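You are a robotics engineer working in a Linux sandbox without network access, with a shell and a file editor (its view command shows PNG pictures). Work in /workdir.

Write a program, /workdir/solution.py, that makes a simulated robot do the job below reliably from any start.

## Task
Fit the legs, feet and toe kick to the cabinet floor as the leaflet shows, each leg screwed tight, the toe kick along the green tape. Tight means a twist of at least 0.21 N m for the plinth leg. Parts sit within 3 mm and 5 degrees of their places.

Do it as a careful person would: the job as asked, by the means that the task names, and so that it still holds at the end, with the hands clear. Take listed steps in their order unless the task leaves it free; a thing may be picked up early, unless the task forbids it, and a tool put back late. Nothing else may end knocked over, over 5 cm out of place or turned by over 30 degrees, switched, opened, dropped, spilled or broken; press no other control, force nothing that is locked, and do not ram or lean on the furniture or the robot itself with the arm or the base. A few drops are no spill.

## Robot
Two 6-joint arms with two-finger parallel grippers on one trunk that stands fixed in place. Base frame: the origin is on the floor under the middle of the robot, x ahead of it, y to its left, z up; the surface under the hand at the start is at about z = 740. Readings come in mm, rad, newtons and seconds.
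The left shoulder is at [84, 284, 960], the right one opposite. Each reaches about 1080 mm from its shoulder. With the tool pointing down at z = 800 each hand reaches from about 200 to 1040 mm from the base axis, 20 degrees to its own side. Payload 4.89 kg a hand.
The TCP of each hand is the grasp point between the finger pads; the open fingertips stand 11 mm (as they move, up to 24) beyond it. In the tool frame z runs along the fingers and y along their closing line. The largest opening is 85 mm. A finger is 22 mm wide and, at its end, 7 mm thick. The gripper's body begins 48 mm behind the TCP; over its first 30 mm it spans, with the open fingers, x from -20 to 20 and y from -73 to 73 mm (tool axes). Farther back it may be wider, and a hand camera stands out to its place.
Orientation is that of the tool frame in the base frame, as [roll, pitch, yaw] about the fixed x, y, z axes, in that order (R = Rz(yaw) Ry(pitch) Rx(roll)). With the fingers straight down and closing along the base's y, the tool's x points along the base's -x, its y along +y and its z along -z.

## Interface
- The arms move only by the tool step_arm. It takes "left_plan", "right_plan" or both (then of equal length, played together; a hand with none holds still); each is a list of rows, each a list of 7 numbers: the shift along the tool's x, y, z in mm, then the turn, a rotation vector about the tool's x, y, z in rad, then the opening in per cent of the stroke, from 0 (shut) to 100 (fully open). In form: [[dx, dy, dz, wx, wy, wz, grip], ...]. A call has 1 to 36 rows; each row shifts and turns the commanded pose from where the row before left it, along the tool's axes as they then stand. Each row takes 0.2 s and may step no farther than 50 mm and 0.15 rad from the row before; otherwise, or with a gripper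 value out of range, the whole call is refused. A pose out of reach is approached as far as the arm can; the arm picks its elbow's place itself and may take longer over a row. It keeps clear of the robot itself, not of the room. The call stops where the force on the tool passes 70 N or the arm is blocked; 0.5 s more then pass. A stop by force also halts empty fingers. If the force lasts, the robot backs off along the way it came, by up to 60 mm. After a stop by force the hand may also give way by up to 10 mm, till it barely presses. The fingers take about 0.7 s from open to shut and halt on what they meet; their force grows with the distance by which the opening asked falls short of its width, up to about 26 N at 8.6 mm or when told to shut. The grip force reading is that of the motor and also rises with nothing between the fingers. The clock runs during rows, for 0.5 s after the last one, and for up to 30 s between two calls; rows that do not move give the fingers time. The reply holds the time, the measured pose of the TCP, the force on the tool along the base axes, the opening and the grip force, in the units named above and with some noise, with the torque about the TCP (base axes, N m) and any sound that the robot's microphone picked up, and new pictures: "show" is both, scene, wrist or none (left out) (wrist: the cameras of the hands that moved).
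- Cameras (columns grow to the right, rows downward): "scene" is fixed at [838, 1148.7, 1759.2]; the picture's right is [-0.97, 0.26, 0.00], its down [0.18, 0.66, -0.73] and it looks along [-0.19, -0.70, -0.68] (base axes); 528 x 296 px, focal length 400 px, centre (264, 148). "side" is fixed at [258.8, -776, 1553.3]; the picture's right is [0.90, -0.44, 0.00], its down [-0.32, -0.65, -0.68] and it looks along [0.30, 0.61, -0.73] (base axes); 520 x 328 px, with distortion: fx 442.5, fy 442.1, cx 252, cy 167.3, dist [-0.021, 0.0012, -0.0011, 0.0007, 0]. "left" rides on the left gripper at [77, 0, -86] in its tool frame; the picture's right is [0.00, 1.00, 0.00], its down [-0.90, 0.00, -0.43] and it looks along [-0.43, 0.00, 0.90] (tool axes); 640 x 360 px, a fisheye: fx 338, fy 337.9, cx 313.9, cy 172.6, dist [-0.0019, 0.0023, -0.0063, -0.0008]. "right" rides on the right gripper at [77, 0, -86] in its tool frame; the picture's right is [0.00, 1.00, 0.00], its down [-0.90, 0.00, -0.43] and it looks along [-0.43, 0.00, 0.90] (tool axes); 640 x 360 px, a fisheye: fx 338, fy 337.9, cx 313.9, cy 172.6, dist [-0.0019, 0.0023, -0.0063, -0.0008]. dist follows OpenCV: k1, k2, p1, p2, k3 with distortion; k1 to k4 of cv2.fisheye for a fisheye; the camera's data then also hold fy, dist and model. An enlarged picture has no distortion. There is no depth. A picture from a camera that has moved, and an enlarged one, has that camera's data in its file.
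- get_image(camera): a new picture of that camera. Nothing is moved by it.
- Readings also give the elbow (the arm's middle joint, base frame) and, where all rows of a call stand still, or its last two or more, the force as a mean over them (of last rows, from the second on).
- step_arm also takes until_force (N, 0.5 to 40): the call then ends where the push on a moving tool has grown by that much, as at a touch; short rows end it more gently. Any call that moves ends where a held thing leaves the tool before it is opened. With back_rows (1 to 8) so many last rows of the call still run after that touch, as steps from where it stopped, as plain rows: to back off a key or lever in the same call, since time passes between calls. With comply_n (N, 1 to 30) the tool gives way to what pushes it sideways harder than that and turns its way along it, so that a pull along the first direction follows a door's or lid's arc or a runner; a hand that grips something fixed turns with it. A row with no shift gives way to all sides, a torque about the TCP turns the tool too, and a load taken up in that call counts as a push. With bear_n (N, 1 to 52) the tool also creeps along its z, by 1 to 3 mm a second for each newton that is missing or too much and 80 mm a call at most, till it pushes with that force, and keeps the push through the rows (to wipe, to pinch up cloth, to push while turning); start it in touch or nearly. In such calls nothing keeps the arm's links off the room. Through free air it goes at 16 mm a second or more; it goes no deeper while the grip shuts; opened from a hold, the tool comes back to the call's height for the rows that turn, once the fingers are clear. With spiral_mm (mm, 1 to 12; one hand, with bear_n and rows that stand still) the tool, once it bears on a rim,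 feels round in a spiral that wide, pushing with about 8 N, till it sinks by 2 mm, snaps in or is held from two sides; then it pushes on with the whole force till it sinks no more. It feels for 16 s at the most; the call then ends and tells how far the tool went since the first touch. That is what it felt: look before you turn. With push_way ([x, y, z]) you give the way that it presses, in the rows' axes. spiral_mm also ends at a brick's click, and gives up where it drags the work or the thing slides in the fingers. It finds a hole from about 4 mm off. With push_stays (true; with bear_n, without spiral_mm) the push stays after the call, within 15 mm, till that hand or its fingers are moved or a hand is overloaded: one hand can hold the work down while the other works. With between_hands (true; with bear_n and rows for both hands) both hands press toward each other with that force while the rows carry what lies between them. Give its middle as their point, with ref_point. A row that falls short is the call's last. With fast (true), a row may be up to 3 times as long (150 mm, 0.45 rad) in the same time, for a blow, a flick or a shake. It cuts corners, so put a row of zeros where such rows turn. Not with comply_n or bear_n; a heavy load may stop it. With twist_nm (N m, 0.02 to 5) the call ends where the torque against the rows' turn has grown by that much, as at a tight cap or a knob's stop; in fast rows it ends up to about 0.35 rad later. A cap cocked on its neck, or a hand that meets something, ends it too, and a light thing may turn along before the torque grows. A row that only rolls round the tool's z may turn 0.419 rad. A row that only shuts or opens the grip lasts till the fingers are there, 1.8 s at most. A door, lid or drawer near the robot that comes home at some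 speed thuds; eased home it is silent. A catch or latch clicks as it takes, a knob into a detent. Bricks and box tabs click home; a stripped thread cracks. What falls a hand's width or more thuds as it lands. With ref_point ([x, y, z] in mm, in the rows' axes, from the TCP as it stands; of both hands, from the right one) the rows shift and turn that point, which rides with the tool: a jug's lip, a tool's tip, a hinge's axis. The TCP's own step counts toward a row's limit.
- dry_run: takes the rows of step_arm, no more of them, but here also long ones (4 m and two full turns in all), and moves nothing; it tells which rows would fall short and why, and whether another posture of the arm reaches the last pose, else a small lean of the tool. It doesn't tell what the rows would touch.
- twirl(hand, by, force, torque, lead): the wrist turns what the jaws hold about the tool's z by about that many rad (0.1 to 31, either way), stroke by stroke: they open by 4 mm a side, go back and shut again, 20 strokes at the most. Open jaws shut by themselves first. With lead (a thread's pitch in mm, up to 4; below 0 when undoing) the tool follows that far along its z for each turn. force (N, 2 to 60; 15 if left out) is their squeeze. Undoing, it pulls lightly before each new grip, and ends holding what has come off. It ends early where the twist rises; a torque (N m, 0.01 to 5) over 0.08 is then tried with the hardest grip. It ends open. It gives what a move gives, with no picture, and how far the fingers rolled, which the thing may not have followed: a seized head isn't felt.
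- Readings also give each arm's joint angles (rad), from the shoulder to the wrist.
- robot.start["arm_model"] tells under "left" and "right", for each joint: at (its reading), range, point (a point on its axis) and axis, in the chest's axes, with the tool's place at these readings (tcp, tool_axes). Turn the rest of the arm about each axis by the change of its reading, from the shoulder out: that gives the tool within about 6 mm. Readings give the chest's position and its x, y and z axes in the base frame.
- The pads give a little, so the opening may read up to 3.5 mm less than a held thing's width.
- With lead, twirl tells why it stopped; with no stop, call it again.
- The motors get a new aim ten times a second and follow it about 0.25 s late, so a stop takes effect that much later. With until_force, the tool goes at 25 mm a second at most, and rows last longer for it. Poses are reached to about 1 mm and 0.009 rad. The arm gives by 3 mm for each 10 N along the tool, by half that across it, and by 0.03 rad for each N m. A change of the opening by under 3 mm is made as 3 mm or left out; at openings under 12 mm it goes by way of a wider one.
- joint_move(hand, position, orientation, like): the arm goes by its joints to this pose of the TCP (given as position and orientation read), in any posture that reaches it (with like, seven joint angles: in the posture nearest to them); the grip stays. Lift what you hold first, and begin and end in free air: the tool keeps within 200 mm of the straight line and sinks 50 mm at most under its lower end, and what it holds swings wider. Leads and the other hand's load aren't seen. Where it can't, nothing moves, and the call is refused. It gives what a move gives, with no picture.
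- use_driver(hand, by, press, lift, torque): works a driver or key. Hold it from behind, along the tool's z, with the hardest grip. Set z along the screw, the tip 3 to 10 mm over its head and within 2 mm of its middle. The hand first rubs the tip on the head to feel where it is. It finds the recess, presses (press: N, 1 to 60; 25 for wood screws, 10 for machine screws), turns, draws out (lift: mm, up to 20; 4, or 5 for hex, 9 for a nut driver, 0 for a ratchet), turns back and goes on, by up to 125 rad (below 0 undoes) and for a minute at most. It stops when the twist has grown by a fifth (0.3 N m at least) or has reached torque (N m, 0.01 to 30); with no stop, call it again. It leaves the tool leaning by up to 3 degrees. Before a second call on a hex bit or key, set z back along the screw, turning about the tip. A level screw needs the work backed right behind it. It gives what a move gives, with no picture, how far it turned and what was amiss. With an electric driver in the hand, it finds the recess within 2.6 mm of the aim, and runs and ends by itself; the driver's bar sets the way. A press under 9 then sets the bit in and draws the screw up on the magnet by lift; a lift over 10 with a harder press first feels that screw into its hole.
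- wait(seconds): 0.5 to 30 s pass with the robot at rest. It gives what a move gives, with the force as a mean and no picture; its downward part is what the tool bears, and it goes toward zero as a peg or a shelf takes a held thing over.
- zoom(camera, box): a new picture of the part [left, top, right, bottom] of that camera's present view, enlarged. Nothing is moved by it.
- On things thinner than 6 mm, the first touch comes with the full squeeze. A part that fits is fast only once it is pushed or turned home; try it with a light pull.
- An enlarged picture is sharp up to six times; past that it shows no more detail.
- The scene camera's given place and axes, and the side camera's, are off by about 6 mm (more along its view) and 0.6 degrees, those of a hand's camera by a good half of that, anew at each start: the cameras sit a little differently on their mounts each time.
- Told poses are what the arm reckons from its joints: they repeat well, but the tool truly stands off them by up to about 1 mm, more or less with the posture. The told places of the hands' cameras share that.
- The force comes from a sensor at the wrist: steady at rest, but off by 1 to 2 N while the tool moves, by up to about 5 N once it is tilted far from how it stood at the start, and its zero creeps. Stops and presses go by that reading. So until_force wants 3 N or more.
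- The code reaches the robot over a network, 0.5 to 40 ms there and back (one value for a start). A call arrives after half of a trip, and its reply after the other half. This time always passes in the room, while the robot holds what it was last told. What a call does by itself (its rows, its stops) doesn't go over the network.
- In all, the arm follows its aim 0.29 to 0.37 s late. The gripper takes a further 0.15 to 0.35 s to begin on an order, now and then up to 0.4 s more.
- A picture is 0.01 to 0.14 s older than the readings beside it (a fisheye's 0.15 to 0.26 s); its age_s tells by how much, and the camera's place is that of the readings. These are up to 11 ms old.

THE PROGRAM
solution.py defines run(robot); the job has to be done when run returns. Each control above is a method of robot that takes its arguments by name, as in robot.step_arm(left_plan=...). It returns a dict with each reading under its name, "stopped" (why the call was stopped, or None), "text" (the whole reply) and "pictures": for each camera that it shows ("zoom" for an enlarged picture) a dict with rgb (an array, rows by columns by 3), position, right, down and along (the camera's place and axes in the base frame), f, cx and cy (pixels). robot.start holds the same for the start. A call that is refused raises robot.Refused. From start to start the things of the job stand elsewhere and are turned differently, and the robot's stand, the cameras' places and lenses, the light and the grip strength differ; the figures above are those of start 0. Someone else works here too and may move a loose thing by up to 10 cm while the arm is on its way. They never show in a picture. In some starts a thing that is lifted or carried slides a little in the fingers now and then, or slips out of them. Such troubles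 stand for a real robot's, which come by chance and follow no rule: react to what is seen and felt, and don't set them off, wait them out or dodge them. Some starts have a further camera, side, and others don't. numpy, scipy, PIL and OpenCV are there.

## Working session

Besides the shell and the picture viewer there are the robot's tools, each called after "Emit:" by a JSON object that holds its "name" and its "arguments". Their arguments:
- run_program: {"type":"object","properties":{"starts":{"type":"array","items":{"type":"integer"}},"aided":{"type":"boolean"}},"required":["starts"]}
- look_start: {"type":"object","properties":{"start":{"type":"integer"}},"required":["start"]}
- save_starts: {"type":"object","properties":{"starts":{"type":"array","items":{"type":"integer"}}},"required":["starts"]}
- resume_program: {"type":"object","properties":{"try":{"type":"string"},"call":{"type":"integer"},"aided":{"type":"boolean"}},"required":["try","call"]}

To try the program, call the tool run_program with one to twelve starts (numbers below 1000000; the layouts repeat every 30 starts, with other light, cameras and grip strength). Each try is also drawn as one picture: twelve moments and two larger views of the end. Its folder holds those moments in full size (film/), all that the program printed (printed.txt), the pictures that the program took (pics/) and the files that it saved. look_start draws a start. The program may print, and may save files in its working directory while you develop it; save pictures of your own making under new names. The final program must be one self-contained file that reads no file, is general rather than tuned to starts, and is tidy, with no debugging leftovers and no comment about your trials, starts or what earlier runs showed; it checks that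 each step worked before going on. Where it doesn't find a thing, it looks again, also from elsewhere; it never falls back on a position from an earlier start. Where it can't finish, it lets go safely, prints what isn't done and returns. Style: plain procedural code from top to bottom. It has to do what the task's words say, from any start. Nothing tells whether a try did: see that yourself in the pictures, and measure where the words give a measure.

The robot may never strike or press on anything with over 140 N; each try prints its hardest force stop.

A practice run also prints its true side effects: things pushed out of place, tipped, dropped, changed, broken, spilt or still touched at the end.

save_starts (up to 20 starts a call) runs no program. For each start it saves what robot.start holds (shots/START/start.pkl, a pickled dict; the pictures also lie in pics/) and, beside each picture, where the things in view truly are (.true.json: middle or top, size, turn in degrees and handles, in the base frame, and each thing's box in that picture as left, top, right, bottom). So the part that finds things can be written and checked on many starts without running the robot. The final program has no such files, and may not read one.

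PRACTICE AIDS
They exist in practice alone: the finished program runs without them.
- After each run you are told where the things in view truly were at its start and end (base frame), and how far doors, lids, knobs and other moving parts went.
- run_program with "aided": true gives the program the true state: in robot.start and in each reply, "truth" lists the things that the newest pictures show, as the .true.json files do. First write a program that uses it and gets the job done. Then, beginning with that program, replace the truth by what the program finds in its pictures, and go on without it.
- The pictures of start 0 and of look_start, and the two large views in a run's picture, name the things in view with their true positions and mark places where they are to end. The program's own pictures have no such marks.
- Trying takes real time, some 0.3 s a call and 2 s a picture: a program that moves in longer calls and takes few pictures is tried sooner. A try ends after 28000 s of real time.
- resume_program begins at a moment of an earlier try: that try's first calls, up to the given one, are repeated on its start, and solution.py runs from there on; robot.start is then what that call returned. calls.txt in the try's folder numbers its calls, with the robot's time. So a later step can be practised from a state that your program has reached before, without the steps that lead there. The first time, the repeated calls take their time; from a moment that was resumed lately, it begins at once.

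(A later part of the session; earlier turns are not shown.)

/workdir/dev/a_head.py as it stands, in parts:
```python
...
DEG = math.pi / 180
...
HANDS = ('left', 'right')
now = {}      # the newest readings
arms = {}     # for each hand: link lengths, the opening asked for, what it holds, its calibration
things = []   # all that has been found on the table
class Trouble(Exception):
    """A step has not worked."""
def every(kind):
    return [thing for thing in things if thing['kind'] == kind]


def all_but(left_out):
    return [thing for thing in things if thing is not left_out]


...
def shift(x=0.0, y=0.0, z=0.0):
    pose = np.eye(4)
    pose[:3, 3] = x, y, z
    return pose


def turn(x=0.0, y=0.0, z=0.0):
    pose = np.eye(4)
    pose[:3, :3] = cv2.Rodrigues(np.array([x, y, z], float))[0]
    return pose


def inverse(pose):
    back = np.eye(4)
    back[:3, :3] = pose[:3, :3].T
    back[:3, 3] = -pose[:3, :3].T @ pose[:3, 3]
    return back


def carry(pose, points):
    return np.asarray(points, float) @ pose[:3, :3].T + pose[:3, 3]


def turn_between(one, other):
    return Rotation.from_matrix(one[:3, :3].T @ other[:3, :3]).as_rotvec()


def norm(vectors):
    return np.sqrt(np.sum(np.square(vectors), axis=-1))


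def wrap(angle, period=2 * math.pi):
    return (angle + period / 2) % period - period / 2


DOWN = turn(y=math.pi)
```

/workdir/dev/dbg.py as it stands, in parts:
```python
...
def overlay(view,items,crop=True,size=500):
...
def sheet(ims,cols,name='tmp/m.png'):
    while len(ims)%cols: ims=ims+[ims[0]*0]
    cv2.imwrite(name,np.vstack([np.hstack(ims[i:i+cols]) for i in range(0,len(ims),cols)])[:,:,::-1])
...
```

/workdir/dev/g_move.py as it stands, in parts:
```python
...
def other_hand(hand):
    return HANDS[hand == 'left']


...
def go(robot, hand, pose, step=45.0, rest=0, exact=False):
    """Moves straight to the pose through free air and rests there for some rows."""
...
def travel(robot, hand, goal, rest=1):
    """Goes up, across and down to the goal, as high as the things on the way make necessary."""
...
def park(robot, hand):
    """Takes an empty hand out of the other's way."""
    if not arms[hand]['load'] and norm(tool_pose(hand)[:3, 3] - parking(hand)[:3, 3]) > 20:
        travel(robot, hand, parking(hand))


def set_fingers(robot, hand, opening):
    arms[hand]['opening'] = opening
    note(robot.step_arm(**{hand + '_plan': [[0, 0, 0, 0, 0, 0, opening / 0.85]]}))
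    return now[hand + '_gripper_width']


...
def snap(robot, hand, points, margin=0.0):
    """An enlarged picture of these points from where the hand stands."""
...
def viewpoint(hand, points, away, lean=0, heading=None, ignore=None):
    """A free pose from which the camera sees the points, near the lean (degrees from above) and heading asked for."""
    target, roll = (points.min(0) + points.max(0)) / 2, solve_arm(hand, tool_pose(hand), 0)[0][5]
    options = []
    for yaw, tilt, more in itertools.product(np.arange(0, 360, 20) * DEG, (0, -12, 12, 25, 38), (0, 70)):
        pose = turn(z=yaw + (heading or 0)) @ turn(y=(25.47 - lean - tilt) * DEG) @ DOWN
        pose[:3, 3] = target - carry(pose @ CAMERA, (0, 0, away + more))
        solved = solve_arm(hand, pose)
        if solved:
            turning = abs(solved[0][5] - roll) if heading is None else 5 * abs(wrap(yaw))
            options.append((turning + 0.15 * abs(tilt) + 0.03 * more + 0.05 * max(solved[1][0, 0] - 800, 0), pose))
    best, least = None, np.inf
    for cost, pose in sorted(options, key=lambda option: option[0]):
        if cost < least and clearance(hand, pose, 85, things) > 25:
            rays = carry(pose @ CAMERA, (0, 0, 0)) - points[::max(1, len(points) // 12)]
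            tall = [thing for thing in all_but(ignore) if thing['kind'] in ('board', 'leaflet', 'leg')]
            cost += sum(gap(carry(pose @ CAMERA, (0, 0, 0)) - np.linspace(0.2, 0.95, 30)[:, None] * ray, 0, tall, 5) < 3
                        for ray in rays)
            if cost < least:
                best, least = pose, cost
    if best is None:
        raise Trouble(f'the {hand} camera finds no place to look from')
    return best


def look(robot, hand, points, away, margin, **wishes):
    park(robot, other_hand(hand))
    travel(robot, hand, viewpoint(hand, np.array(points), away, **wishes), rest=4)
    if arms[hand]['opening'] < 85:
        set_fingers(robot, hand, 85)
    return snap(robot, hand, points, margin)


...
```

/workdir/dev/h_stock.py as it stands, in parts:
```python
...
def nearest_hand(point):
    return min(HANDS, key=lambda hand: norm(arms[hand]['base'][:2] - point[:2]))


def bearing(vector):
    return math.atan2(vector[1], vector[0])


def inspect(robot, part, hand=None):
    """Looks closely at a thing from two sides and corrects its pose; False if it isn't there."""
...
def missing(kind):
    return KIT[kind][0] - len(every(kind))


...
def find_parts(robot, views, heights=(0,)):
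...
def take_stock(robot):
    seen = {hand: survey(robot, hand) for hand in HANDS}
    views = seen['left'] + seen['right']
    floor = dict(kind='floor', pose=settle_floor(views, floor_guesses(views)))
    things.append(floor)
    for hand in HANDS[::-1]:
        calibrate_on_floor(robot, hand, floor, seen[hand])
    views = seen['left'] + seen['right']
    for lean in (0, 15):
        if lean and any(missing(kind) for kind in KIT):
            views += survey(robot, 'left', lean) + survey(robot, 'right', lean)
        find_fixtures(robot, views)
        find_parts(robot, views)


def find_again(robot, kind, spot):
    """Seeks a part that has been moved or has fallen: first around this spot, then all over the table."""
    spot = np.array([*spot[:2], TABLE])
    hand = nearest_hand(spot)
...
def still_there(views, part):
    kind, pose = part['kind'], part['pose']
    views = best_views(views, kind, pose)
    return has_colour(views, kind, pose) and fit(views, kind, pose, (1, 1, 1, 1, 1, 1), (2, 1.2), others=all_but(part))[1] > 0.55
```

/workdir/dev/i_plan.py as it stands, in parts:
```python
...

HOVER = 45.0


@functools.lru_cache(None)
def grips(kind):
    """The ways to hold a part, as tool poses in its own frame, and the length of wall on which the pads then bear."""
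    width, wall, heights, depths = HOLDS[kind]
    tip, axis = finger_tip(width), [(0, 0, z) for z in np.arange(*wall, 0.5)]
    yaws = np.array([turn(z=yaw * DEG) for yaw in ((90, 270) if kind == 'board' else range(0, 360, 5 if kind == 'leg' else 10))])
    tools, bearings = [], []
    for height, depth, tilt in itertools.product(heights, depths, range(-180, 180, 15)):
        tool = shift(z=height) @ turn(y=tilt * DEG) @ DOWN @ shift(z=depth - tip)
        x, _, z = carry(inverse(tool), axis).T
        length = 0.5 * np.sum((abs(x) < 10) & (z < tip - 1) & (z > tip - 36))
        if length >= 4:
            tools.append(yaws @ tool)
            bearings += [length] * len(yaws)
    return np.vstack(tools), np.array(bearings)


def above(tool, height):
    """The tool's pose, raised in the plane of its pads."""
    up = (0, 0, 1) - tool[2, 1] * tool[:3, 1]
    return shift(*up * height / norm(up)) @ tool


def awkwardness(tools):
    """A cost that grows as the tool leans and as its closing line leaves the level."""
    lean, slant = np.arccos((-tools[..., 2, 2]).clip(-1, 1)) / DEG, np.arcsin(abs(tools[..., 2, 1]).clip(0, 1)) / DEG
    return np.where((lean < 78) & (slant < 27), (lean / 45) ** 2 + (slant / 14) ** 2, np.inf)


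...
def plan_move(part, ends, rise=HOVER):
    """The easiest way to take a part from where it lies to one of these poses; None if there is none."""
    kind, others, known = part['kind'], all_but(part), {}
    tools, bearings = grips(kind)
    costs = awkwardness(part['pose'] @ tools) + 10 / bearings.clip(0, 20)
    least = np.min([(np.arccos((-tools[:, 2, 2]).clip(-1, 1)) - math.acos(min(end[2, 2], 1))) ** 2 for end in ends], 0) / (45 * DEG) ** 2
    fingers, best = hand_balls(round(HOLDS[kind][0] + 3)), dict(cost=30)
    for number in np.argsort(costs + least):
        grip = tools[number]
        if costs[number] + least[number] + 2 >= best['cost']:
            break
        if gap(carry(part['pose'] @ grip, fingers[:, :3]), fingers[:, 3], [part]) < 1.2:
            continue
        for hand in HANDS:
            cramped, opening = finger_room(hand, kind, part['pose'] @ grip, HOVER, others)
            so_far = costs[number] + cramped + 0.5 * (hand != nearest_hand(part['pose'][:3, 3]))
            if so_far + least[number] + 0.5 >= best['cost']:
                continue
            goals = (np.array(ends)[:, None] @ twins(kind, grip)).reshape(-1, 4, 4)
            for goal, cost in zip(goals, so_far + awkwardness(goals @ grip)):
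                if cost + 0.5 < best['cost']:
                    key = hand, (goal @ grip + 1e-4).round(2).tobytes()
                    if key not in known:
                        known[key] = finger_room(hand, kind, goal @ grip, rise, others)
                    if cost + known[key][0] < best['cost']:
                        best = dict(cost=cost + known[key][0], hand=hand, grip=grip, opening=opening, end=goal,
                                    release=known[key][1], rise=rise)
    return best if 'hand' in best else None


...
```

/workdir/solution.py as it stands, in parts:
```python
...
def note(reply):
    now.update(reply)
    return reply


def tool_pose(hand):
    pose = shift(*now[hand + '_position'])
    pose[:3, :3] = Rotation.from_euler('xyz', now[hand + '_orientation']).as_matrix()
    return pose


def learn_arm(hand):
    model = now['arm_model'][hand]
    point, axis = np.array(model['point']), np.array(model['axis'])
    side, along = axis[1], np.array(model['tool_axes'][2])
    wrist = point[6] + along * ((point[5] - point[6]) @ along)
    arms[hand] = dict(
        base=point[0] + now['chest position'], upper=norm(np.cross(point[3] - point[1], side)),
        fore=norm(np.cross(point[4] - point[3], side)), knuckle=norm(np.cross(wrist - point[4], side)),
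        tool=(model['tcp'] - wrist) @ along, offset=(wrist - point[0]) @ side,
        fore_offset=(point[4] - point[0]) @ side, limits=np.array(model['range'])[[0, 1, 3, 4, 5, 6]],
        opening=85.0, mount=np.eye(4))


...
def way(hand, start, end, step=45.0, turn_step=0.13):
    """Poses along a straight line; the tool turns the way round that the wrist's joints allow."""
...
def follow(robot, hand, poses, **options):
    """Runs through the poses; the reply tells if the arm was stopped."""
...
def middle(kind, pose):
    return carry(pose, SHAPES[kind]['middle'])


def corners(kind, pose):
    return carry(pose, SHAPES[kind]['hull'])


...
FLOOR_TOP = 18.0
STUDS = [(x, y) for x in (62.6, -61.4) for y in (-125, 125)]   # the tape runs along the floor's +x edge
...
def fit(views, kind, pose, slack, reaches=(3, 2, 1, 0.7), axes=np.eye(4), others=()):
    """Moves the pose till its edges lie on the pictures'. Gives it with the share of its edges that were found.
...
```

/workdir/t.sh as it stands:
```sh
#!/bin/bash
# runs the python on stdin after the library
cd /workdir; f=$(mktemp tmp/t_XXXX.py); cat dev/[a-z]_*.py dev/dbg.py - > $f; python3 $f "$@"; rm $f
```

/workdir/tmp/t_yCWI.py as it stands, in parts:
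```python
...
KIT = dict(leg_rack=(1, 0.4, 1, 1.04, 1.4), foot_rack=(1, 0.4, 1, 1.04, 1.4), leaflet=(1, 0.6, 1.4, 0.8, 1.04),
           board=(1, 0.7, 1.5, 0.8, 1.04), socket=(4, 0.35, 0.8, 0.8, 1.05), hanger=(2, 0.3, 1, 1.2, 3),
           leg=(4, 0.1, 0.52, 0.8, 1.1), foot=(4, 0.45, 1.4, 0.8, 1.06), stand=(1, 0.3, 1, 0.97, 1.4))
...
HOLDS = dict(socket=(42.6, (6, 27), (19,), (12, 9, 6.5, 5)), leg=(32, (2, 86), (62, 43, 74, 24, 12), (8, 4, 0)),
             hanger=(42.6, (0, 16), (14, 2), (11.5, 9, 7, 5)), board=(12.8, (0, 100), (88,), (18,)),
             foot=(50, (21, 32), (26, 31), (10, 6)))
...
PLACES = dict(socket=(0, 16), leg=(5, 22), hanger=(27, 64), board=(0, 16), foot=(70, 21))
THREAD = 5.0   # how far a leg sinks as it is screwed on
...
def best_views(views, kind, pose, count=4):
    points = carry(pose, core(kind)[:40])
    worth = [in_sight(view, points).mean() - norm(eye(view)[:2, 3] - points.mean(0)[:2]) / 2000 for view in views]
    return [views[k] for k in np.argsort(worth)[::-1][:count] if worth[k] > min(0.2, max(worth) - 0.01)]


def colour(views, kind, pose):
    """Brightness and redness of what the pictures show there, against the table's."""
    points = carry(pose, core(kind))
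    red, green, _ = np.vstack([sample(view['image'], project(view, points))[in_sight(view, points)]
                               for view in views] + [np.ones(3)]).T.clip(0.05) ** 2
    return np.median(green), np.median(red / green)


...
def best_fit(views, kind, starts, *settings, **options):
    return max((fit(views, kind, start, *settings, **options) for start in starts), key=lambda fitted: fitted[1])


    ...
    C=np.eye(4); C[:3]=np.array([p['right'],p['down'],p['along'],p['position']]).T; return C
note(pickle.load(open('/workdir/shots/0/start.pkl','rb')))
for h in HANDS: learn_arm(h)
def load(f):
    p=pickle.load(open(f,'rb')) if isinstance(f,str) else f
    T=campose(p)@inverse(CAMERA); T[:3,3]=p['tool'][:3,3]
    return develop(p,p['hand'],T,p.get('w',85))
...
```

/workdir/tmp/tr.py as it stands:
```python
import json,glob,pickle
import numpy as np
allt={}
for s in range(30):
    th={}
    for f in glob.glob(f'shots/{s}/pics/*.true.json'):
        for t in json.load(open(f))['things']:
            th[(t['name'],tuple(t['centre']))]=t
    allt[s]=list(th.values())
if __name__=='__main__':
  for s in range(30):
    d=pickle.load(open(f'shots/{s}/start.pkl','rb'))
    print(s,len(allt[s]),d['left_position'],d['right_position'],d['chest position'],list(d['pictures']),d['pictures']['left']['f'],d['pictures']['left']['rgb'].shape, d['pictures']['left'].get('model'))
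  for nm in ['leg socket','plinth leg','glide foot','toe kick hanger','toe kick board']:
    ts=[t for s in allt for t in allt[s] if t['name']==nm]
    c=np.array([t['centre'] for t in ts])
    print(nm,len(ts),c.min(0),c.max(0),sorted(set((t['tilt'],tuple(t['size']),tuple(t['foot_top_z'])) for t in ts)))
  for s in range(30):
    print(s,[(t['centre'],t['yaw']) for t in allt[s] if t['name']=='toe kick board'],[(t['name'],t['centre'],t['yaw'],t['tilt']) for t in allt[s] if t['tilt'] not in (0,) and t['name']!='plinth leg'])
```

```bash
cd /workdir && kill -- -$(cat /tmp/bash_jobs.1000/609b97770c6a/pid) 2>/dev/null; rm -f tmp/t_*.py; python3 - <<'E'
p='dev/i_plan.py'; s=open(p).read()
s=s.replace('''    least = np.min([(np.arccos((-tools[:, 2, 2]).clip(-1, 1)) - math.acos(min(end[2, 2], 1))) ** 2 for end in ends], 0) / (45 * DEG) ** 2
''','''    lean = np.min([abs(tilt(tools @ DOWN) - tilt(end)) for end in ends], 0)
    least = np.where(lean < MOST_LEAN, (lean / 45) ** 2, np.inf)
''')
s=s.replace('''    lean, slant = np.arccos((-tools[..., 2, 2]).clip(-1, 1)) / DEG, np.arcsin(abs(tools[..., 2, 1]).clip(0, 1)) / DEG
    return np.where((lean < 78)''','''    lean, slant = tilt(tools @ DOWN), np.arcsin(abs(tools[..., 2, 1]).clip(0, 1)) / DEG
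    return np.where((lean < MOST_LEAN)''')
s=s.replace("HOVER = 45.0\n","HOVER = 45.0\nMOST_LEAN = 78.0   # degrees\n")
s=s.replace("for height, depth, tilt in itertools","for height, depth, lean in itertools").replace("turn(y=tilt * DEG)","turn(y=lean * DEG)")
open(p,'w').write(s)
p='dev/a_head.py'; s=open(p).read()
s=s.replace('''def wrap(''','''def tilt(pose):
    """Degrees between the pose's z axis and the vertical."""
    return np.arccos(pose[..., 2, 2].clip(-1, 1)) / DEG


def bearing(vector):
    return math.atan2(vector[1], vector[0])


def wrap(''')
open(p,'w').write(s)
p='dev/h_stock.py'; s=open(p).read()
s=s.replace('''def bearing(vector):
    return math.atan2(vector[1], vector[0])


''','')
s=s.replace('''        find_parts(robot, views)


def find_again''','''        find_parts(robot, views)
    spread = [corners(thing['kind'], thing['pose'])[:, :2] for thing in things if thing['kind'] != 'wall']
    now['table'] = cv2.convexHull(np.vstack(spread).astype(np.float32))


def find_again''')
open(p,'w').write(s)
p='dev/g_move.py'; s=open(p).read()
s=s.replace("for yaw, tilt, more in","for yaw, tip, more in").replace("(25.47 - lean - tilt)","(25.47 - lean - tip)").replace("0.15 * abs(tilt)","0.15 * abs(tip)")
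open(p,'w').write(s)
E
cat > dev/j_hand.py <<'E'


# ---------------------------------------------------------------- handling a part

def feel(robot, hand, pose, force, step=4.0):
    """Moves slowly toward the pose till the push has grown by that force; gives how far it stays short."""
    follow(robot, hand, way(hand, tool_pose(hand), pose, step) + [pose], until_force=force)
    return norm(tool_pose(hand)[:3, 3] - pose[:3, 3])


def is_held(hand, kind):
    return abs(now[hand + '_gripper_width'] - HOLDS[kind][0]) < 3


def let_go(robot, hand, opening, rise=HOVER):
    set_fingers(robot, hand, opening)
    arms[hand]['load'] = None
    go(robot, hand, above(tool_pose(hand), rise), 12)


def pick_up(robot, part, plan):
    hand, kind, tool = plan['hand'], part['kind'], part['pose'] @ plan['grip']
    park(robot, other_hand(hand))
    set_fingers(robot, hand, plan['opening'])
    travel(robot, hand, above(tool, HOVER), rest=4)
    if not still_there([snap(robot, hand, corners(kind, part['pose']), 10)], part):
        raise Trouble(f'the {kind} has been moved')
    if feel(robot, hand, tool, 6) < 2:
        set_fingers(robot, hand, 0)
    if not is_held(hand, kind):
        let_go(robot, hand, plan['opening'])
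        raise Trouble(f'the fingers have missed the {kind}')
    part['grip'] = inverse(part['pose']) @ tool_pose(hand)
    arms[hand]['load'] = part
    go(robot, hand, shift(z=HOVER) @ tool, 10)


def see_load(robot, hand):
    """Finds how the part sits in the fingers."""
    part, tool = arms[hand]['load'], tool_pose(hand)
    kind, pose = part['kind'], tool @ inverse(part['grip'])
    if not is_held(hand, kind):
        raise Trouble(f'the {kind} has slipped')
    if kind == 'board':
        helper = other_hand(hand)
        clip = carry(pose, [(-20, 125 * np.sign(arms[helper]['base'][1] * pose[1, 1]), 50)])
        views = [look(robot, helper, clip, 300, 110, lean=50, heading=bearing(pose[:, 0]) + aside * DEG) for aside in (-30, 30)]
        park(robot, helper)
    else:
        views = [snap(robot, hand, corners(kind, pose), 12)]
    starts = [tool @ shift(x, 0, z) @ turn(y=roll * DEG) @ inverse(part['grip'])
              for x, z, roll in itertools.product((0, -6, 6), (0, -6, 6), (0, -10, 10))]
    pose, share = best_fit(views, kind, starts, (4, 0.5, 4, 1, 8, 2), (4, 2.5, 1.5, 0.8, 0.5), axes=tool)
    if share < 0.4:
        raise Trouble(f'the {kind} cannot be made out in the fingers')
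    part['grip'] = inverse(pose) @ tool


def put_down(robot, part, plan):
    hand, kind, end, rise = plan['hand'], part['kind'], plan['end'], plan['rise']
    travel(robot, hand, shift(z=rise + 10) @ end @ part['grip'], rest=4)
    for attempt in range(3):
        see_load(robot, hand)
        go(robot, hand, shift(z=rise) @ end @ part['grip'], 10, exact=True)
        if feel(robot, hand, shift(z=-1) @ end @ part['grip'], 8, 3) < 2.5:
            part['pose'] = end
            let_go(robot, hand, plan['release'], max(rise, HOVER))
            return
        go(robot, hand, shift(z=rise + 10) @ end @ part['grip'], 10, rest=4)
    raise Trouble(f'the {kind} does not go down')


def screw_tight(robot, leg, seat):
    """Takes the leg from above and turns it till the twist is well over what counts as tight."""
    hand = nearest_hand(seat[:3, 3])
    tool = shift(*carry(seat, (0, 0, 86))) @ turn(z=bearing(seat[:3, 3] - arms[hand]['base'])) @ DOWN
    park(robot, other_hand(hand))
    set_fingers(robot, hand, 52)
    travel(robot, hand, above(tool, HOVER))
    tight = False
    if feel(robot, hand, tool, 6) < 2:
        for call in range(5):
            reply = note(robot.twirl(hand=hand, by=31, force=15, torque=0.28, lead=1.25))
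            if tight := 'rose to the torque' in reply['text']:
                break
    let_go(robot, hand, 52)
    if not tight:
        raise Trouble('the leg has not become tight')
    leg['pose'] = seat
E
cat > dev/k_job.py <<'E'


# ---------------------------------------------------------------- the job

def seats(kind):
    floor, height = every('floor')[0]['pose'], FLOOR_TOP + PLACES[kind][0]
    spots = dict(hanger=STUDS[:2], board=[(116.1, 0)]).get(kind, STUDS)
    return [floor @ shift(x, y, height) @ turn(z=90 * DEG * (kind == 'socket')) for x, y in spots]


def fit_part(robot, part):
    kind = part['kind']
    taken = [other.get('place') for other in every(kind)]
    free = {number: seat for number, seat in enumerate(seats(kind)) if number not in taken}
    if not inspect(robot, part):
        raise Trouble(f'the {kind} is not there')
    plan = plan_move(part, [shift(z=THREAD * (kind == 'leg')) @ seat for seat in free.values()], PLACES[kind][1] + 8)
    pick_up(robot, part, plan)
    put_down(robot, part, plan)
    number = min(free, key=lambda number: norm(free[number][:3, 3] - plan['end'][:3, 3]))
    if kind == 'leg':
        screw_tight(robot, part, free[number])
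    inspect(robot, part)
    part['place'] = number


def run(robot):
    note(robot.start)
    for hand in HANDS:
        learn_arm(hand)
    take_stock(robot)
    for kind in PLACES:
        for part in every(kind):
            fit_part(robot, part)
    for hand in HANDS:
        park(robot, hand)
E
cat > dev/spy.py <<'E'


# ---- development only
import pickle, time, traceback, os
np.set_printoptions(precision=1, suppress=True, linewidth=200)
LOG = open('log.txt', 'w')
NAMES = {'leg socket': 'socket', 'plinth leg': 'leg', 'glide foot': 'foot', 'toe kick hanger': 'hanger', 'toe kick board': 'board'}
COUNT = dict(call=0, view=0, depth=0)
def log(*a): print(' ' * COUNT['depth'], *a, file=LOG, flush=True)
def p6(P): return np.r_[P[:3, 3], Rotation.from_matrix(P[:3, :3]).as_euler('xyz', degrees=True)]
def rel(A, B): return np.r_[(inverse(A) @ B)[:3, 3], turn_between(A, B) / DEG]
class Spy:
    def __init__(self, robot): self._r = robot
    def __getattr__(self, name):
        f = getattr(self._r, name)
        if name in ('start', 'Refused'): return f
        def call(**k):
            r = f(**k); COUNT['call'] += 1
            if 'truth' in r and name == 'zoom': now['truth'] = r['truth']
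            if name == 'zoom': return r
            h = k.get('hand') or ('left' if 'left_plan' in k else 'right')
            extra = [l for l in r['text'].split('\n') if not l.startswith(('left_', 'right_', 'chest', 't:', 'left j', 'right j'))]
            opts = {a: b for a, b in k.items() if not a.endswith('_plan') and a != 'hand'}
            log(f"#{COUNT['call']} t={r['t']:.0f} {name} {h[0]} n={len(k.get(h + '_plan', []))}", opts or '', np.array(r[h + '_position']), 'F', np.array(r[h + '_force']), 'w', r[h + '_gripper_width'], extra or '')
            return r
        return call
def truth_miss(kind, pose):
    c = [np.array(t['centre']) - middle(kind, pose) for t in now.get('truth') or [] if NAMES.get(t['name']) == kind]
    return min(c, key=norm) if c else ''
def spy(name, before=None, after=None):
    f = globals()[name]
    def g(*a, **k):
        if before: log(name, *before(*a, **k))
        COUNT['depth'] += 1; t0 = time.process_time()
        try: r = f(*a, **k)
        except Trouble as e: log('TROUBLE', name, e); raise
        finally: COUNT['depth'] -= 1
        if after: log('=' + name, *after(r, *a, **k), f'{time.process_time() - t0:.0f}s')
        return r
    globals()[name] = g
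_develop = develop
os.makedirs('v', exist_ok=True)
def develop(picture, hand, tool, opening):
    v = _develop(picture, hand, tool, opening); v['n'] = COUNT['view']; COUNT['view'] += 1
    p = dict(picture, hand=hand, tool=tool, w=opening, correction=arms[hand]['correction']); p['rgb'] = cv2.imencode('.jpg', p['rgb'], [cv2.IMWRITE_JPEG_QUALITY, 97])[1]
    pickle.dump(p, open(f"v/{v['n']}.pkl", 'wb'))
    return v
FITS = open('fits.pkl', 'wb')
def after_fit(r, views, kind, starts, *a, **k):
    pickle.dump(dict(views=[v['n'] for v in views], kind=kind, starts=starts, pose=r[0], share=r[1], a=a, k=k), FITS); FITS.flush()
    return kind, [v['n'] for v in views], f'{r[1]:.2f}', p6(r[0]), 'moved', middle(kind, r[0]) - middle(kind, starts[0]), f'{norm(turn_between(starts[0], r[0])) / DEG:.1f}', 'true', truth_miss(kind, r[0])
spy('best_fit', None, after_fit)
def checkpoint():
    pickle.dump((things, arms, now.get('table')), open(f"v/state{COUNT['call']}.pkl", 'wb'))
    return f"state{COUNT['call']}"
spy('fit_part', lambda robot, part: (part['kind'], p6(part['pose']), checkpoint()))
for _n in ('inspect', 'pick_up', 'put_down', 'screw_tight'):
    spy(_n, lambda robot, part, *a, **k: (part['kind'],), (lambda r, *a, **k: (r,)) if _n == 'inspect' else None)
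spy('see_load', lambda *a: ())
spy('find_again', lambda robot, *a: a)
spy('still_there', None, lambda r, views, part: (r, part['kind'], [v['n'] for v in views][:3], np.round(colour(best_views(views, part['kind'], part['pose']), part['kind'], part['pose']), 2).tolist(), round(fit(best_views(views, part['kind'], part['pose']), part['kind'], part['pose'], (1,) * 6, (2, 1.2), others=all_but(part))[1], 2)))
spy('plan_move', None, lambda r, part, *a, **k: (None,) if r is None else (r['hand'], f"{r['cost']:.1f}", r['opening'], r['release'], 'lean', round(tilt(part['pose'] @ r['grip'] @ DOWN)), round(tilt(r['end'] @ r['grip'] @ DOWN)), 'end', p6(r['end'])))
spy('calibrate', None, lambda r, hand, *a: (hand, p6(r[0]), f'{r[1]:.2f}'))
spy('take_stock', None, lambda r, *a: ({k: missing(k) for k in KIT if missing(k)},))
_run = run
def run(robot):
    global take_stock
    t0 = time.time()
    if RESUME:
        def take_stock(robot):
            t, a, now['table'] = pickle.loads(RESUME); things[:] = t; arms.update(a)
        robot.start.setdefault('arm_model', ARM_MODEL)
        robot.start['pictures'] = {h: robot.get_image(camera=h)['pictures'][h] for h in HANDS}
    try: _run(Spy(robot))
    except Exception: traceback.print_exc(); log(traceback.format_exc())
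    checkpoint()
    print('real', round(time.time() - t0), 'cpu', round(time.process_time()), 'robot', now['t'], COUNT)
RESUME = None
E
cat > mk.sh <<'E'
#!/bin/bash
# mk.sh [final | STATEFILE]
cd /workdir
if [ "$1" = final ]; then cat dev/[a-z]_*.py > solution.py; exit; fi
cat dev/[a-z]_*.py dev/spy.py > solution.py
if [ -n "$1" ]; then python3 - "$1" >> solution.py <<'P'
import sys,pickle
print('RESUME =',repr(open(sys.argv[1],'rb').read()))
print('ARM_MODEL =',repr(pickle.load(open('shots/0/start.pkl','rb'))['arm_model']))
P
fi
python3 -m py_compile solution.py
E
chmod +x mk.sh && ./mk.sh
```

```text
(no output)
```

Emit:
{"name": "run_program", "arguments": {"starts": [8], "aided": true}}

```text
start 8: the program ran to its end; ended at 984 s after 253 calls; force stops 0; side effects: none; picture: runs/014_start8/film.png
truly, at the start (base frame, mm): leg socket middle [824.0, 438.0, 753.0], turned -24.0 degrees; glide foot middle [581.0, -311.0, 757.0], turned -93.0 degrees; leg socket middle [327.0, 116.0, 753.0], turned 59.0 degrees; glide foot middle [791.0, -155.0, 757.0], turned 79.0 degrees; leg socket middle [773.0, 196.0, 753.0], turned 131.0 degrees; glide foot middle [745.0, -44.0, 757.0], turned -95.0 degrees; leg socket middle [592.0, 446.0, 753.0], turned -49.0 degrees; glide foot middle [533.0, -520.0, 757.0], turned -41.0 degrees; toe kick hanger middle [531.0, -224.0, 748.0], turned 24.0 degrees; toe kick hanger middle [868.0, -329.0, 748.0], turned -85.0 degrees; toe kick board middle [640.0, -411.0, 794.0], turned 180.0 degrees; plinth leg middle [331.0, 217.0, 756.0], turned 49.0 degrees; plinth leg middle [935.0, 273.0, 756.0], turned 124.0 degrees; plinth leg middle [483.0, 385.0, 756.0], turned 88.0 degrees; plinth leg middle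 [697.0, 467.0, 756.0], turned 121.0 degrees; cabinet leg leaflet middle [954.0, -8.0, 873.0], turned -87.0 degrees
truly, at the end (base frame, mm): leg socket middle [652.0, 145.0, 771.0], turned -90.0 degrees; glide foot middle [581.0, -311.0, 757.0], turned -93.0 degrees; leg socket middle [651.0, -105.0, 771.0], turned 90.0 degrees; glide foot middle [791.0, -155.0, 757.0], turned 79.0 degrees; leg socket middle [528.0, 146.0, 771.0], turned 90.0 degrees; glide foot middle [745.0, -44.0, 757.0], turned -95.0 degrees; leg socket middle [528.0, -105.0, 771.0], turned -90.0 degrees; glide foot middle [533.0, -520.0, 757.0], turned -41.0 degrees; toe kick hanger middle [531.0, -224.0, 748.0], turned 24.0 degrees; toe kick hanger middle [868.0, -329.0, 748.0], turned -85.0 degrees; toe kick board middle [640.0, -411.0, 794.0], turned 180.0 degrees; plinth leg middle [652.0, 145.0, 806.0], turned -86.0 degrees; plinth leg middle [935.0, 273.0, 756.0], turned 124.0 degrees; plinth leg middle [652.0, -105.0, 806.0], turned 93.0 degrees; plinth leg middle [528.0, -105.0, 806.0], turned 95.0 degrees; cabinet leg leaflet middle [954.0, -8.0, 873.0], turned -87.0 degrees
solution.py:1226: UserWarning: Gimbal lock detected. Setting third angle to zero since it is not possible to uniquely determine all angles.
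  if after: log('=' + name, *after(r, *a, **k), f'{time.process_time() - t0:.0f}s')
Traceback (most recent call last):
  File "solution.py", line 1262, in run
    try: _run(Spy(robot))
         ~~~~^^^^^^^^^^^^
  File "solution.py", line 1186, in run
    fit_part(robot, part)
    ~~~~~~~~^^^^^^^^^^^^^
  File "solution.py", line 1223, in g
    try: r = f(*a, **k)
             ~^^^^^^^^^
  File "solution.py", line 1170, in fit_part
    pick_up(robot, part, plan)
    ~~~~~~~^^^^^^^^^^^^^^^^^^^
  File "solution.py", line 1223, in g
    try: r = f(*a, **k)
             ~^^^^^^^^^
  File "solution.py", line 1085, in pick_up
    hand, kind, tool = plan['hand'], part['kind'], part['pose'] @ plan['grip']
                       ~~~~^^^^^^^^
TypeError: 'NoneType' object is not subscriptable
real 1220 cpu 78 robot 984.0 {'call': 253, 'view': 74, 'depth': 0}
```

```bash
cd /workdir && ls runs/014_start8 && grep -v step_arm runs/014_start8/log.txt | cut -c1-230 | sed 's/  */ /g' | awk '/take_stock/{f=1} f||/calibrate/' | head -150
```

```text
calls.txt
film
film.png
fits.pkl
log.txt
pics
printed.txt
solution.py
v
 =calibrate right [590.9 20.1 739.4 0. 0. -0.1] 0.84 2s
 =calibrate left [589.2 20.3 739.7 0. 0. 0. ] 0.85 2s
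 =take_stock {} 66s
 fit_part socket [328.3 116.8 740. 0. 0. 58.9] state64
 inspect socket
 =best_fit socket [30, 31] 0.99 [328.5 116.6 740.5 0.2 -0.3 58.9] moved [ 0.2 -0.3 0.5] 0.3 true [-1.5 -0.5 -1. ] 0s
 =best_fit socket [30, 31] 0.97 [328.5 116.6 740.5 0.3 -0.3 58.9] moved [ 0. -0. -0.] 0.0 true [-1.5 -0.5 -1. ] 0s
 =inspect True 0s
 =plan_move left 2.1 60.6 60.6 lean 0 0 end [ 653.4 -105. 758. 0. -0. 89.9] 0s
 pick_up socket
 =still_there True socket [32] [0.5, 0.94] 0.98 0s
 put_down socket
 see_load
 =best_fit socket [33] 0.92 [ 654.5 -104.2 792.7 0.1 0.1 89.6] moved [ 0.7 -0.2 -0.1] 0.7 true [-1.6 1.1 -0.2] 0s
 inspect socket
 =best_fit socket [34, 35] 0.97 [ 652.4 -105. 758.4 -0.6 -0.1 90.1] moved [-1.1 -0.1 0.4] 0.6 true [-1.2 1. -0.9] 0s
 =best_fit socket [34, 35] 0.95 [ 652.4 -105. 758.4 -0.7 -0.2 90.1] moved [ 0. -0. 0.] 0.2 true [-1.2 1.1 -0.9] 0s
 =inspect True 1s
 fit_part socket [593.5 446.7 740. -0. -0. 130.6] state87
 inspect socket
 =best_fit socket [36, 37] 0.98 [593.6 446. 740.4 -0.1 -0.2 130.6] moved [ 0.1 -0.7 0.4] 0.2 true [-1.6 0. -0.9] 0s
 =best_fit socket [36, 37] 0.96 [593.6 446. 740.4 0.1 -0.1 130.6] moved [-0. 0. 0.] 0.3 true [-1.6 -0. -0.9] 0s
 =inspect True 0s
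 =plan_move left 2.1 60.6 60.6 lean 0 0 end [ 529.4 -104.9 758. 0. -0. 89.9] 0s
 pick_up socket
 =still_there True socket [38] [0.63, 0.93] 0.98 0s
 put_down socket
 see_load
 =best_fit socket [39] 0.93 [ 531.9 -105.3 791.6 0.4 -0.3 90.1] moved [ 0. -0.2 0. ] 0.4 true [-2. 0.3 -0.1] 0s
 inspect socket
 =best_fit socket [40, 41] 0.95 [ 528.9 -105.3 758. -0. -0.1 89.8] moved [-0.5 -0.5 0. ] 0.2 true [-0.9 0.4 -0.5] 0s
 =best_fit socket [40, 41] 0.95 [ 528.9 -105.4 758. 0.1 -0.1 89.8] moved [ 0. -0. 0.] 0.1 true [-0.9 0.4 -0.5] 0s
 =inspect True 1s
 fit_part socket [774. 196.1 740. -0. -0. 131.1] state110
 inspect socket
 =best_fit socket [42, 43] 0.97 [773.9 195.8 740.2 -0.1 -0.2 131.1] moved [-0. -0.4 0.2] 0.2 true [-0.9 0.3 -0.7] 0s
 =best_fit socket [42, 43] 0.95 [773.9 195.8 740.2 -0.1 -0.2 131.1] moved [ 0. 0. -0.] 0.1 true [-1. 0.3 -0.7] 0s
 =inspect True 0s
 =plan_move left 2.1 60.6 60.6 lean 0 0 end [529.6 145.1 758. 0. -0. 89.9] 0s
 pick_up socket
 =still_there True socket [44] [0.53, 0.94] 0.97 0s
 put_down socket
 see_load
 =best_fit socket [45] 0.94 [529.1 145.2 791.8 -0.2 -0.3 89.4] moved [-0.3 -0.3 0.2] 0.4 true [-1. 0.9 -0.3] 0s
 inspect socket
 =best_fit socket [46, 47] 0.97 [529.3 145.5 758.2 0.3 -0.2 90.1] moved [-0.2 0.4 0.1] 0.4 true [-1.4 0.5 -0.7] 0s
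 =best_fit socket [46, 47] 0.95 [529.3 145.5 758.2 0.5 -0.1 90.2] moved [-0. -0. -0.] 0.1 true [-1.4 0.5 -0.7] 0s
 =inspect True 1s
 fit_part socket [825.6 437.9 740. -0. -0. 156.2] state135
 inspect socket
 =best_fit socket [48, 49] 0.96 [825.7 437.3 740.4 -0.3 -0.1 156.5] moved [ 0. -0.7 0.4] 0.4 true [-1.7 0.8 -0.9] 0s
 =best_fit socket [48, 49] 0.94 [825.7 437.3 740.5 -0.2 -0.2 156.5] moved [0. 0. 0.] 0.1 true [-1.7 0.8 -1. ] 0s
 =inspect True 0s
 =plan_move left 2.5 60.6 60.6 lean 0 0 end [653.6 145. 758. 0. -0. 89.9] 0s
 pick_up socket
 =still_there True socket [50] [0.55, 0.94] 0.97 0s
 put_down socket
 see_load
 =best_fit socket [51] 0.92 [652.6 145.7 791.7 -0.5 0.3 89.3] moved [-0.6 0.3 -0.3] 0.7 true [-1.5 0.2 -0.2] 0s
 inspect socket
 =best_fit socket [52, 53] 0.97 [653.1 145.4 758.5 -0. -0.2 90. ] moved [-0.5 0.3 0.5] 0.2 true [-1.1 0.6 -1. ] 0s
 =best_fit socket [52, 53] 0.95 [653.1 145.4 758.5 0. -0.1 90. ] moved [-0. -0. -0.] 0.0 true [-1.1 0.7 -1. ] 0s
 =inspect True 1s
 fit_part leg [ 482.7 342.5 756. 153.2 90. -118.7] state158
 inspect leg
 =best_fit leg [54, 55] 0.92 [482.7 341.5 756. -0.2 89.6 87.8] moved [ 0.1 -0.9 0.2] 0.4 true [-1.2 0.5 -0.2] 0s
 =best_fit leg [54, 55] 0.94 [485.8 428.6 756.5 179.8 89.6 87.8] moved [ 0. 1.1 -0.1] 180.0 true [-1.2 -0.7 -0.2] 0s
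 =inspect True 0s
 =plan_move left 4.5 50 50 lean 45 45 end [ 653.4 -105. 768. -0. 0. -90.1] 0s
 pick_up leg
 =still_there True leg [56] [0.38, 0.94] 1.0 0s
 put_down leg
 see_load
 =best_fit leg [57] 0.97 [ 654.3 -104.8 809.5 0.6 1.5 -90.2] moved [-0.1 -0.9 0.3] 1.4 true [-1.9 1.9 -0.5] 0s
 screw_tight leg
 #179 t=534 twirl r n=0 {'by': 31, 'force': 15, 'torque': 0.28, 'lead': 1.25} [ 652.1 -105.7 845.5] F [ 0.1 0. -0.4] w 47.6 ['fingers rolled: 18.5', 'strokes: 7']
 #180 t=583 twirl r n=0 {'by': 31, 'force': 15, 'torque': 0.28, 'lead': 1.25} [ 652.3 -105.7 844. ] F [-0.4 0.6 0.4] w 47.2 ['fingers rolled: 6.615', 'strokes: 5', 'stopped: the twist at the wrist rose to the torque asked for
 inspect leg
 =best_fit leg [58, 59] 0.96 [ 653.2 -106.3 763.3 0. -0.3 -0.1] moved [-0.3 -1.3 0.3] 0.3 true [-1. 1.3 -0.3] 0s
 =best_fit leg [58, 59] 0.91 [ 653.2 -106.2 763.3 0.1 -0.3 -0.1] moved [-0. -0. 0.] 0.0 true [-1. 1.3 -0.3] 0s
 =inspect True 1s
 fit_part leg [304.1 185.2 756. -4.3 90. 44.4] state187
 inspect leg
 =best_fit leg [60, 61] 0.92 [303.7 184.5 756.1 -0. 89.6 48.6] moved [-0.4 -0.7 0.3] 0.4 true [-1.1 0.2 -0.3] 0s
 =best_fit leg [60, 61] 0.95 [ 361.2 249.9 756.6 -180. 89.6 48.7] moved [ 0.7 0.9 -0. ] 180.0 true [-1.8 -0.6 -0.3] 0s
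 =inspect True 0s
 =plan_move left 3.9 50 50 lean 45 45 end [653.6 145. 768. 0. -0. 89.9] 0s
 pick_up leg
 =still_there True leg [62] [0.34, 0.97] 0.99 0s
 put_down leg
 see_load
 =best_fit leg [63] 0.99 [652.5 144. 807.2 0.4 -0.6 89.3] moved [ 0.1 -0.3 0. ] 0.6 true [-0.9 0.5 -0.2] 0s
 screw_tight leg
 #209 t=721 twirl l n=0 {'by': 31, 'force': 15, 'torque': 0.28, 'lead': 1.25} [651.9 144.3 846.1] F [ 0.2 0.4 -0.2] w 47.6 ['fingers rolled: 18.151', 'strokes: 7']
 #210 t=771 twirl l n=0 {'by': 31, 'force': 15, 'torque': 0.28, 'lead': 1.25} [652.1 144.5 844.9] F [ 0.6 -0.1 -0.9] w 47.2 ['fingers rolled: 6.824', 'strokes: 5', 'stopped: the twist at the wrist rose to the torque asked for']
 inspect leg
 =best_fit leg [64, 65] 0.97 [653.5 145.2 763.2 0.3 0.2 -0.1] moved [-0. 0. 0.2] 0.3 true [-1.6 -0. -0.2] 0s
 =best_fit leg [64, 65] 0.96 [653.5 145.2 763.2 0.3 0.1 -0.1] moved [ 0. 0. -0.] 0.0 true [-1.6 -0. -0.2] 0s
 =inspect True 1s
 fit_part leg [721.5 430.2 756. 0.8 90. 122.3] state217
 inspect leg
 =best_fit leg [66, 67] 0.91 [721.2 429.4 756. -0.1 89.7 121.2] moved [-0.2 -0.8 0.2] 0.4 true [-1.8 0.9 -0.2] 0s
 =best_fit leg [66, 67] 0.94 [675.9 503.8 756.6 179.9 89.5 121.3] moved [-0.6 0.9 -0. ] 180.0 true [-1.3 -0. -0.2] 0s
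 =inspect True 0s
 =plan_move left 3.9 50 50 lean 45 45 end [ 529.4 -104.9 768. -0. 0. -90.1] 0s
 pick_up leg
 =still_there True leg [68] [0.39, 0.94] 0.99 0s
 put_down leg
 see_load
 =best_fit leg [69] 0.99 [ 528.8 -105.1 807.6 -0.2 0.4 -90.3] moved [-0. -0.3 0.7] 0.2 true [-2. 0.4 -0.6] 0s
 screw_tight leg
 #239 t=907 twirl r n=0 {'by': 31, 'force': 15, 'torque': 0.28, 'lead': 1.25} [ 527.8 -105.8 845. ] F [ 0.4 0. -0.3] w 47.6 ['fingers rolled: 18.675', 'strokes: 7']
 #240 t=956 twirl r n=0 {'by': 31, 'force': 15, 'torque': 0.28, 'lead': 1.25} [ 528.6 -105.4 844.6] F [ 0.3 0.1 -0.3] w 47.2 ['fingers rolled: 6.37', 'strokes: 5', 'stopped: the twist at the wrist rose to the torque asked for'
 inspect leg
 =best_fit leg [70, 71] 0.97 [ 529.3 -106.2 763.3 -0.1 -0.3 -0.1] moved [-0.3 -1.2 0.3] 0.4 true [-1. 1.1 -0.3] 0s
 =best_fit leg [70, 71] 0.90 [ 529.3 -106.1 763.4 -0. -0.3 -0.1] moved [-0. -0. 0.1] 0.1 true [-1. 1.1 -0.4] 0s
 =inspect True 0s
 fit_part leg [961.4 236.7 756. -15.9 90. 107.8] state247
 inspect leg
 =best_fit leg [72, 73] 0.95 [961. 236.1 756.3 0.1 89.4 123.8] moved [-0.4 -0.7 0.7] 0.6 true [-2.1 1.2 -0.7] 0s
 =best_fit leg [72, 73] 0.92 [ 913.1 308.2 756.4 -179.9 89.7 123.9] moved [-0.1 0.6 -0.5] 180.0 true [-2. 0.6 -0.2] 0s
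 =inspect True 0s
 =plan_move None 0s
 pick_up leg
 Traceback (most recent call last):
 File "solution.py", line 1262, in run
 try: _run(Spy(robot))
 ~~~~^^^^^^^^^^^^
 File "solution.py", line 1186, in run
 fit_part(robot, part)
 ~~~~~~~~^^^^^^^^^^^^^
 File "solution.py", line 1223, in g
 try: r = f(*a, **k)
 ~^^^^^^^^^
 File "solution.py", line 1170, in fit_part
 pick_up(robot, part, plan)
 ~~~~~~~^^^^^^^^^^^^^^^^^^^
 File "solution.py", line 1223, in g
 try: r = f(*a, **k)
 ~^^^^^^^^^
 File "solution.py", line 1085, in pick_up
 hand, kind, tool = plan['hand'], part['kind'], part['pose'] @ plan['grip']
 ~~~~^^^^^^^^
TypeError: 'NoneType' object is not subscriptable
```

View /workdir/runs/014_start8/film.png

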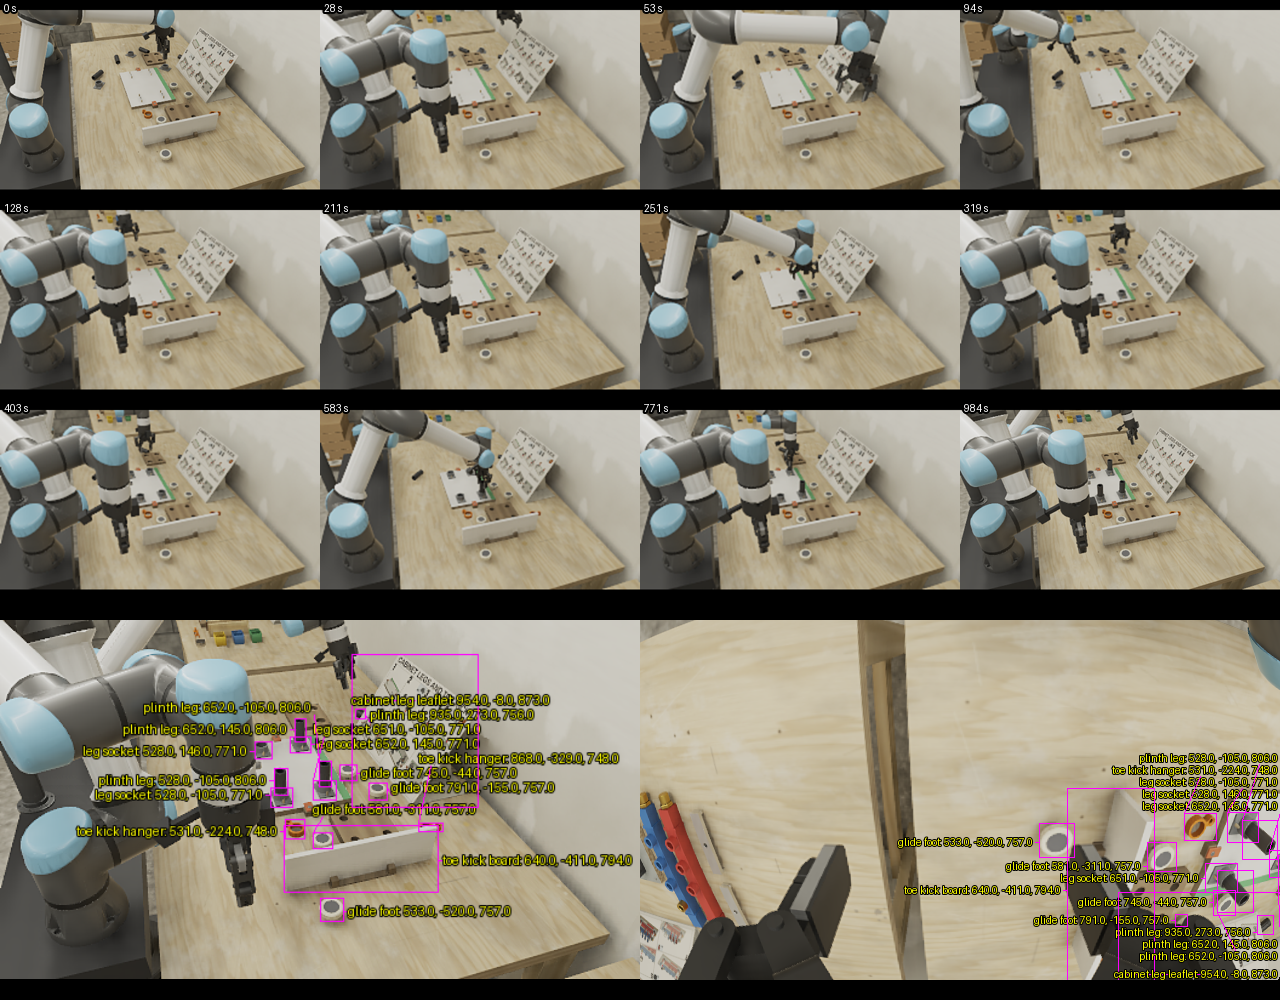

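```bash
cd /workdir && export OMP_NUM_THREADS=1 && cat >> dev/dbg.py <<'E'
import warnings; warnings.filterwarnings('ignore')
def rundir(n): return glob.glob(f'/workdir/runs/{n}*')[0]
def state(run,n=None):
    fs=sorted(glob.glob(rundir(run)+'/v/state*.pkl'),key=lambda f:int(f.split('state')[-1][:-4]))
    f=fs[0] if n is None else rundir(run)+f'/v/state{n}.pkl'
    t,a,now['table']=pickle.load(open(f,'rb')); things[:]=t; arms.update(a)
def vw(run,n):
    p=pickle.load(open(rundir(run)+f'/v/{n}.pkl','rb')); p['rgb']=cv2.imdecode(p['rgb'],1)
    return develop(p,p['hand'],shift(*arms[p['hand']]['correction']-p['correction'])@p['tool'],p['w'])
def fits(run):
    f=open(rundir(run)+'/fits.pkl','rb'); out=[]
    while True:
        try: out.append(pickle.load(f))
        except EOFError: return out
E
./t.sh <<'E'
R='014_start8'; state(R,158); ims=[]
for f in fits(R):
    if f['kind']=='leg' and len(f['starts'])==2:
        V=[vw(R,n) for n in f['views']]
        print(f['views'],[round(fit(V,'leg',s,*f['a'],**f['k'])[1],3) for s in f['starts']])
        if f['views'][0] in (54,60,66,72): ims+=[overlay(v,[('leg',f['pose'])],size=330) for v in V]
sheet(ims,4)
E
awk '/fit_part socket/{c++} c==1' runs/014_start8/log.txt | grep step_arm | sed 's/  */ /g' | cut -c1-170
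```

```text
[54, 55] [0.875, 0.94]
[58, 59] [0.92, 0.732]
[60, 61] [0.869, 0.944]
[64, 65] [0.96, 0.863]
[66, 67] [0.864, 0.937]
[70, 71] [0.902, 0.757]
[72, 73] [0.885, 0.933]
 #65 t=199 step_arm r n=15 [ 339.9 -671.9 1080. ] F [ 0.2 0.3 -0.4] w 85.3 
 #66 t=205 step_arm l n=23 [333. 162.9 889.5] F [0.5 0.7 0. ] w 85.3 
 #68 t=209 step_arm l n=19 [280.7 115.6 888. ] F [ 1.6 0.2 -0.1] w 85.3 
 #70 t=211 step_arm l n=1 [280.7 115.6 888. ] F [1.7 0.2 0.5] w 60.3 
 #71 t=215 step_arm l n=18 [325.8 116.7 814.4] F [ 0.6 -0.1 0. ] w 60.3 
 #73 t=219 step_arm l n=13 {'until_force': 6} [327.3 116.9 768.9] F [0.4 0.4 0.8] w 60.3 
 #74 t=221 step_arm l n=1 [327.3 116.7 767.9] F [0.4 0.2 0.3] w 42.4 
 #75 t=223 step_arm l n=5 [327. 116.8 814.4] F [ 0.6 0.4 -0.4] w 42.4 
 #76 t=227 step_arm l n=18 [ 652.5 -103.4 820.2] F [ 0.5 1. -0.2] w 42.4 
 #78 t=229 step_arm l n=3 [ 651.5 -103.6 809.7] F [ 0.6 0.5 -0.3] w 42.4 
 #79 t=230 step_arm l n=2 [ 651.3 -104.9 809.4] F [ 0.8 0.9 -0.3] w 42.4 
 #80 t=232 step_arm l n=10 {'until_force': 8} [ 650.8 -104.5 786.2] F [1. 0. 2.7] w 42.0 
 #81 t=234 step_arm l n=1 [ 650.4 -104.2 784. ] F [0.6 0.9 0.1] w 61.2 
 #82 t=236 step_arm l n=4 [ 650.3 -104. 829. ] F [ 0.5 0.2 -0.6] w 61.2 
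 #83 t=242 step_arm l n=26 [ 340.7 672.3 1081.3] F [ 0.8 -0.4 0.2] w 61.2 
 #84 t=247 step_arm r n=23 [612. -87.8 906.7] F [ 0. 0.2 -0.5] w 85.3 
 #86 t=252 step_arm r n=19 [ 643.4 -150.3 906.9] F [-0.1 0.2 -0.5] w 85.3 
```

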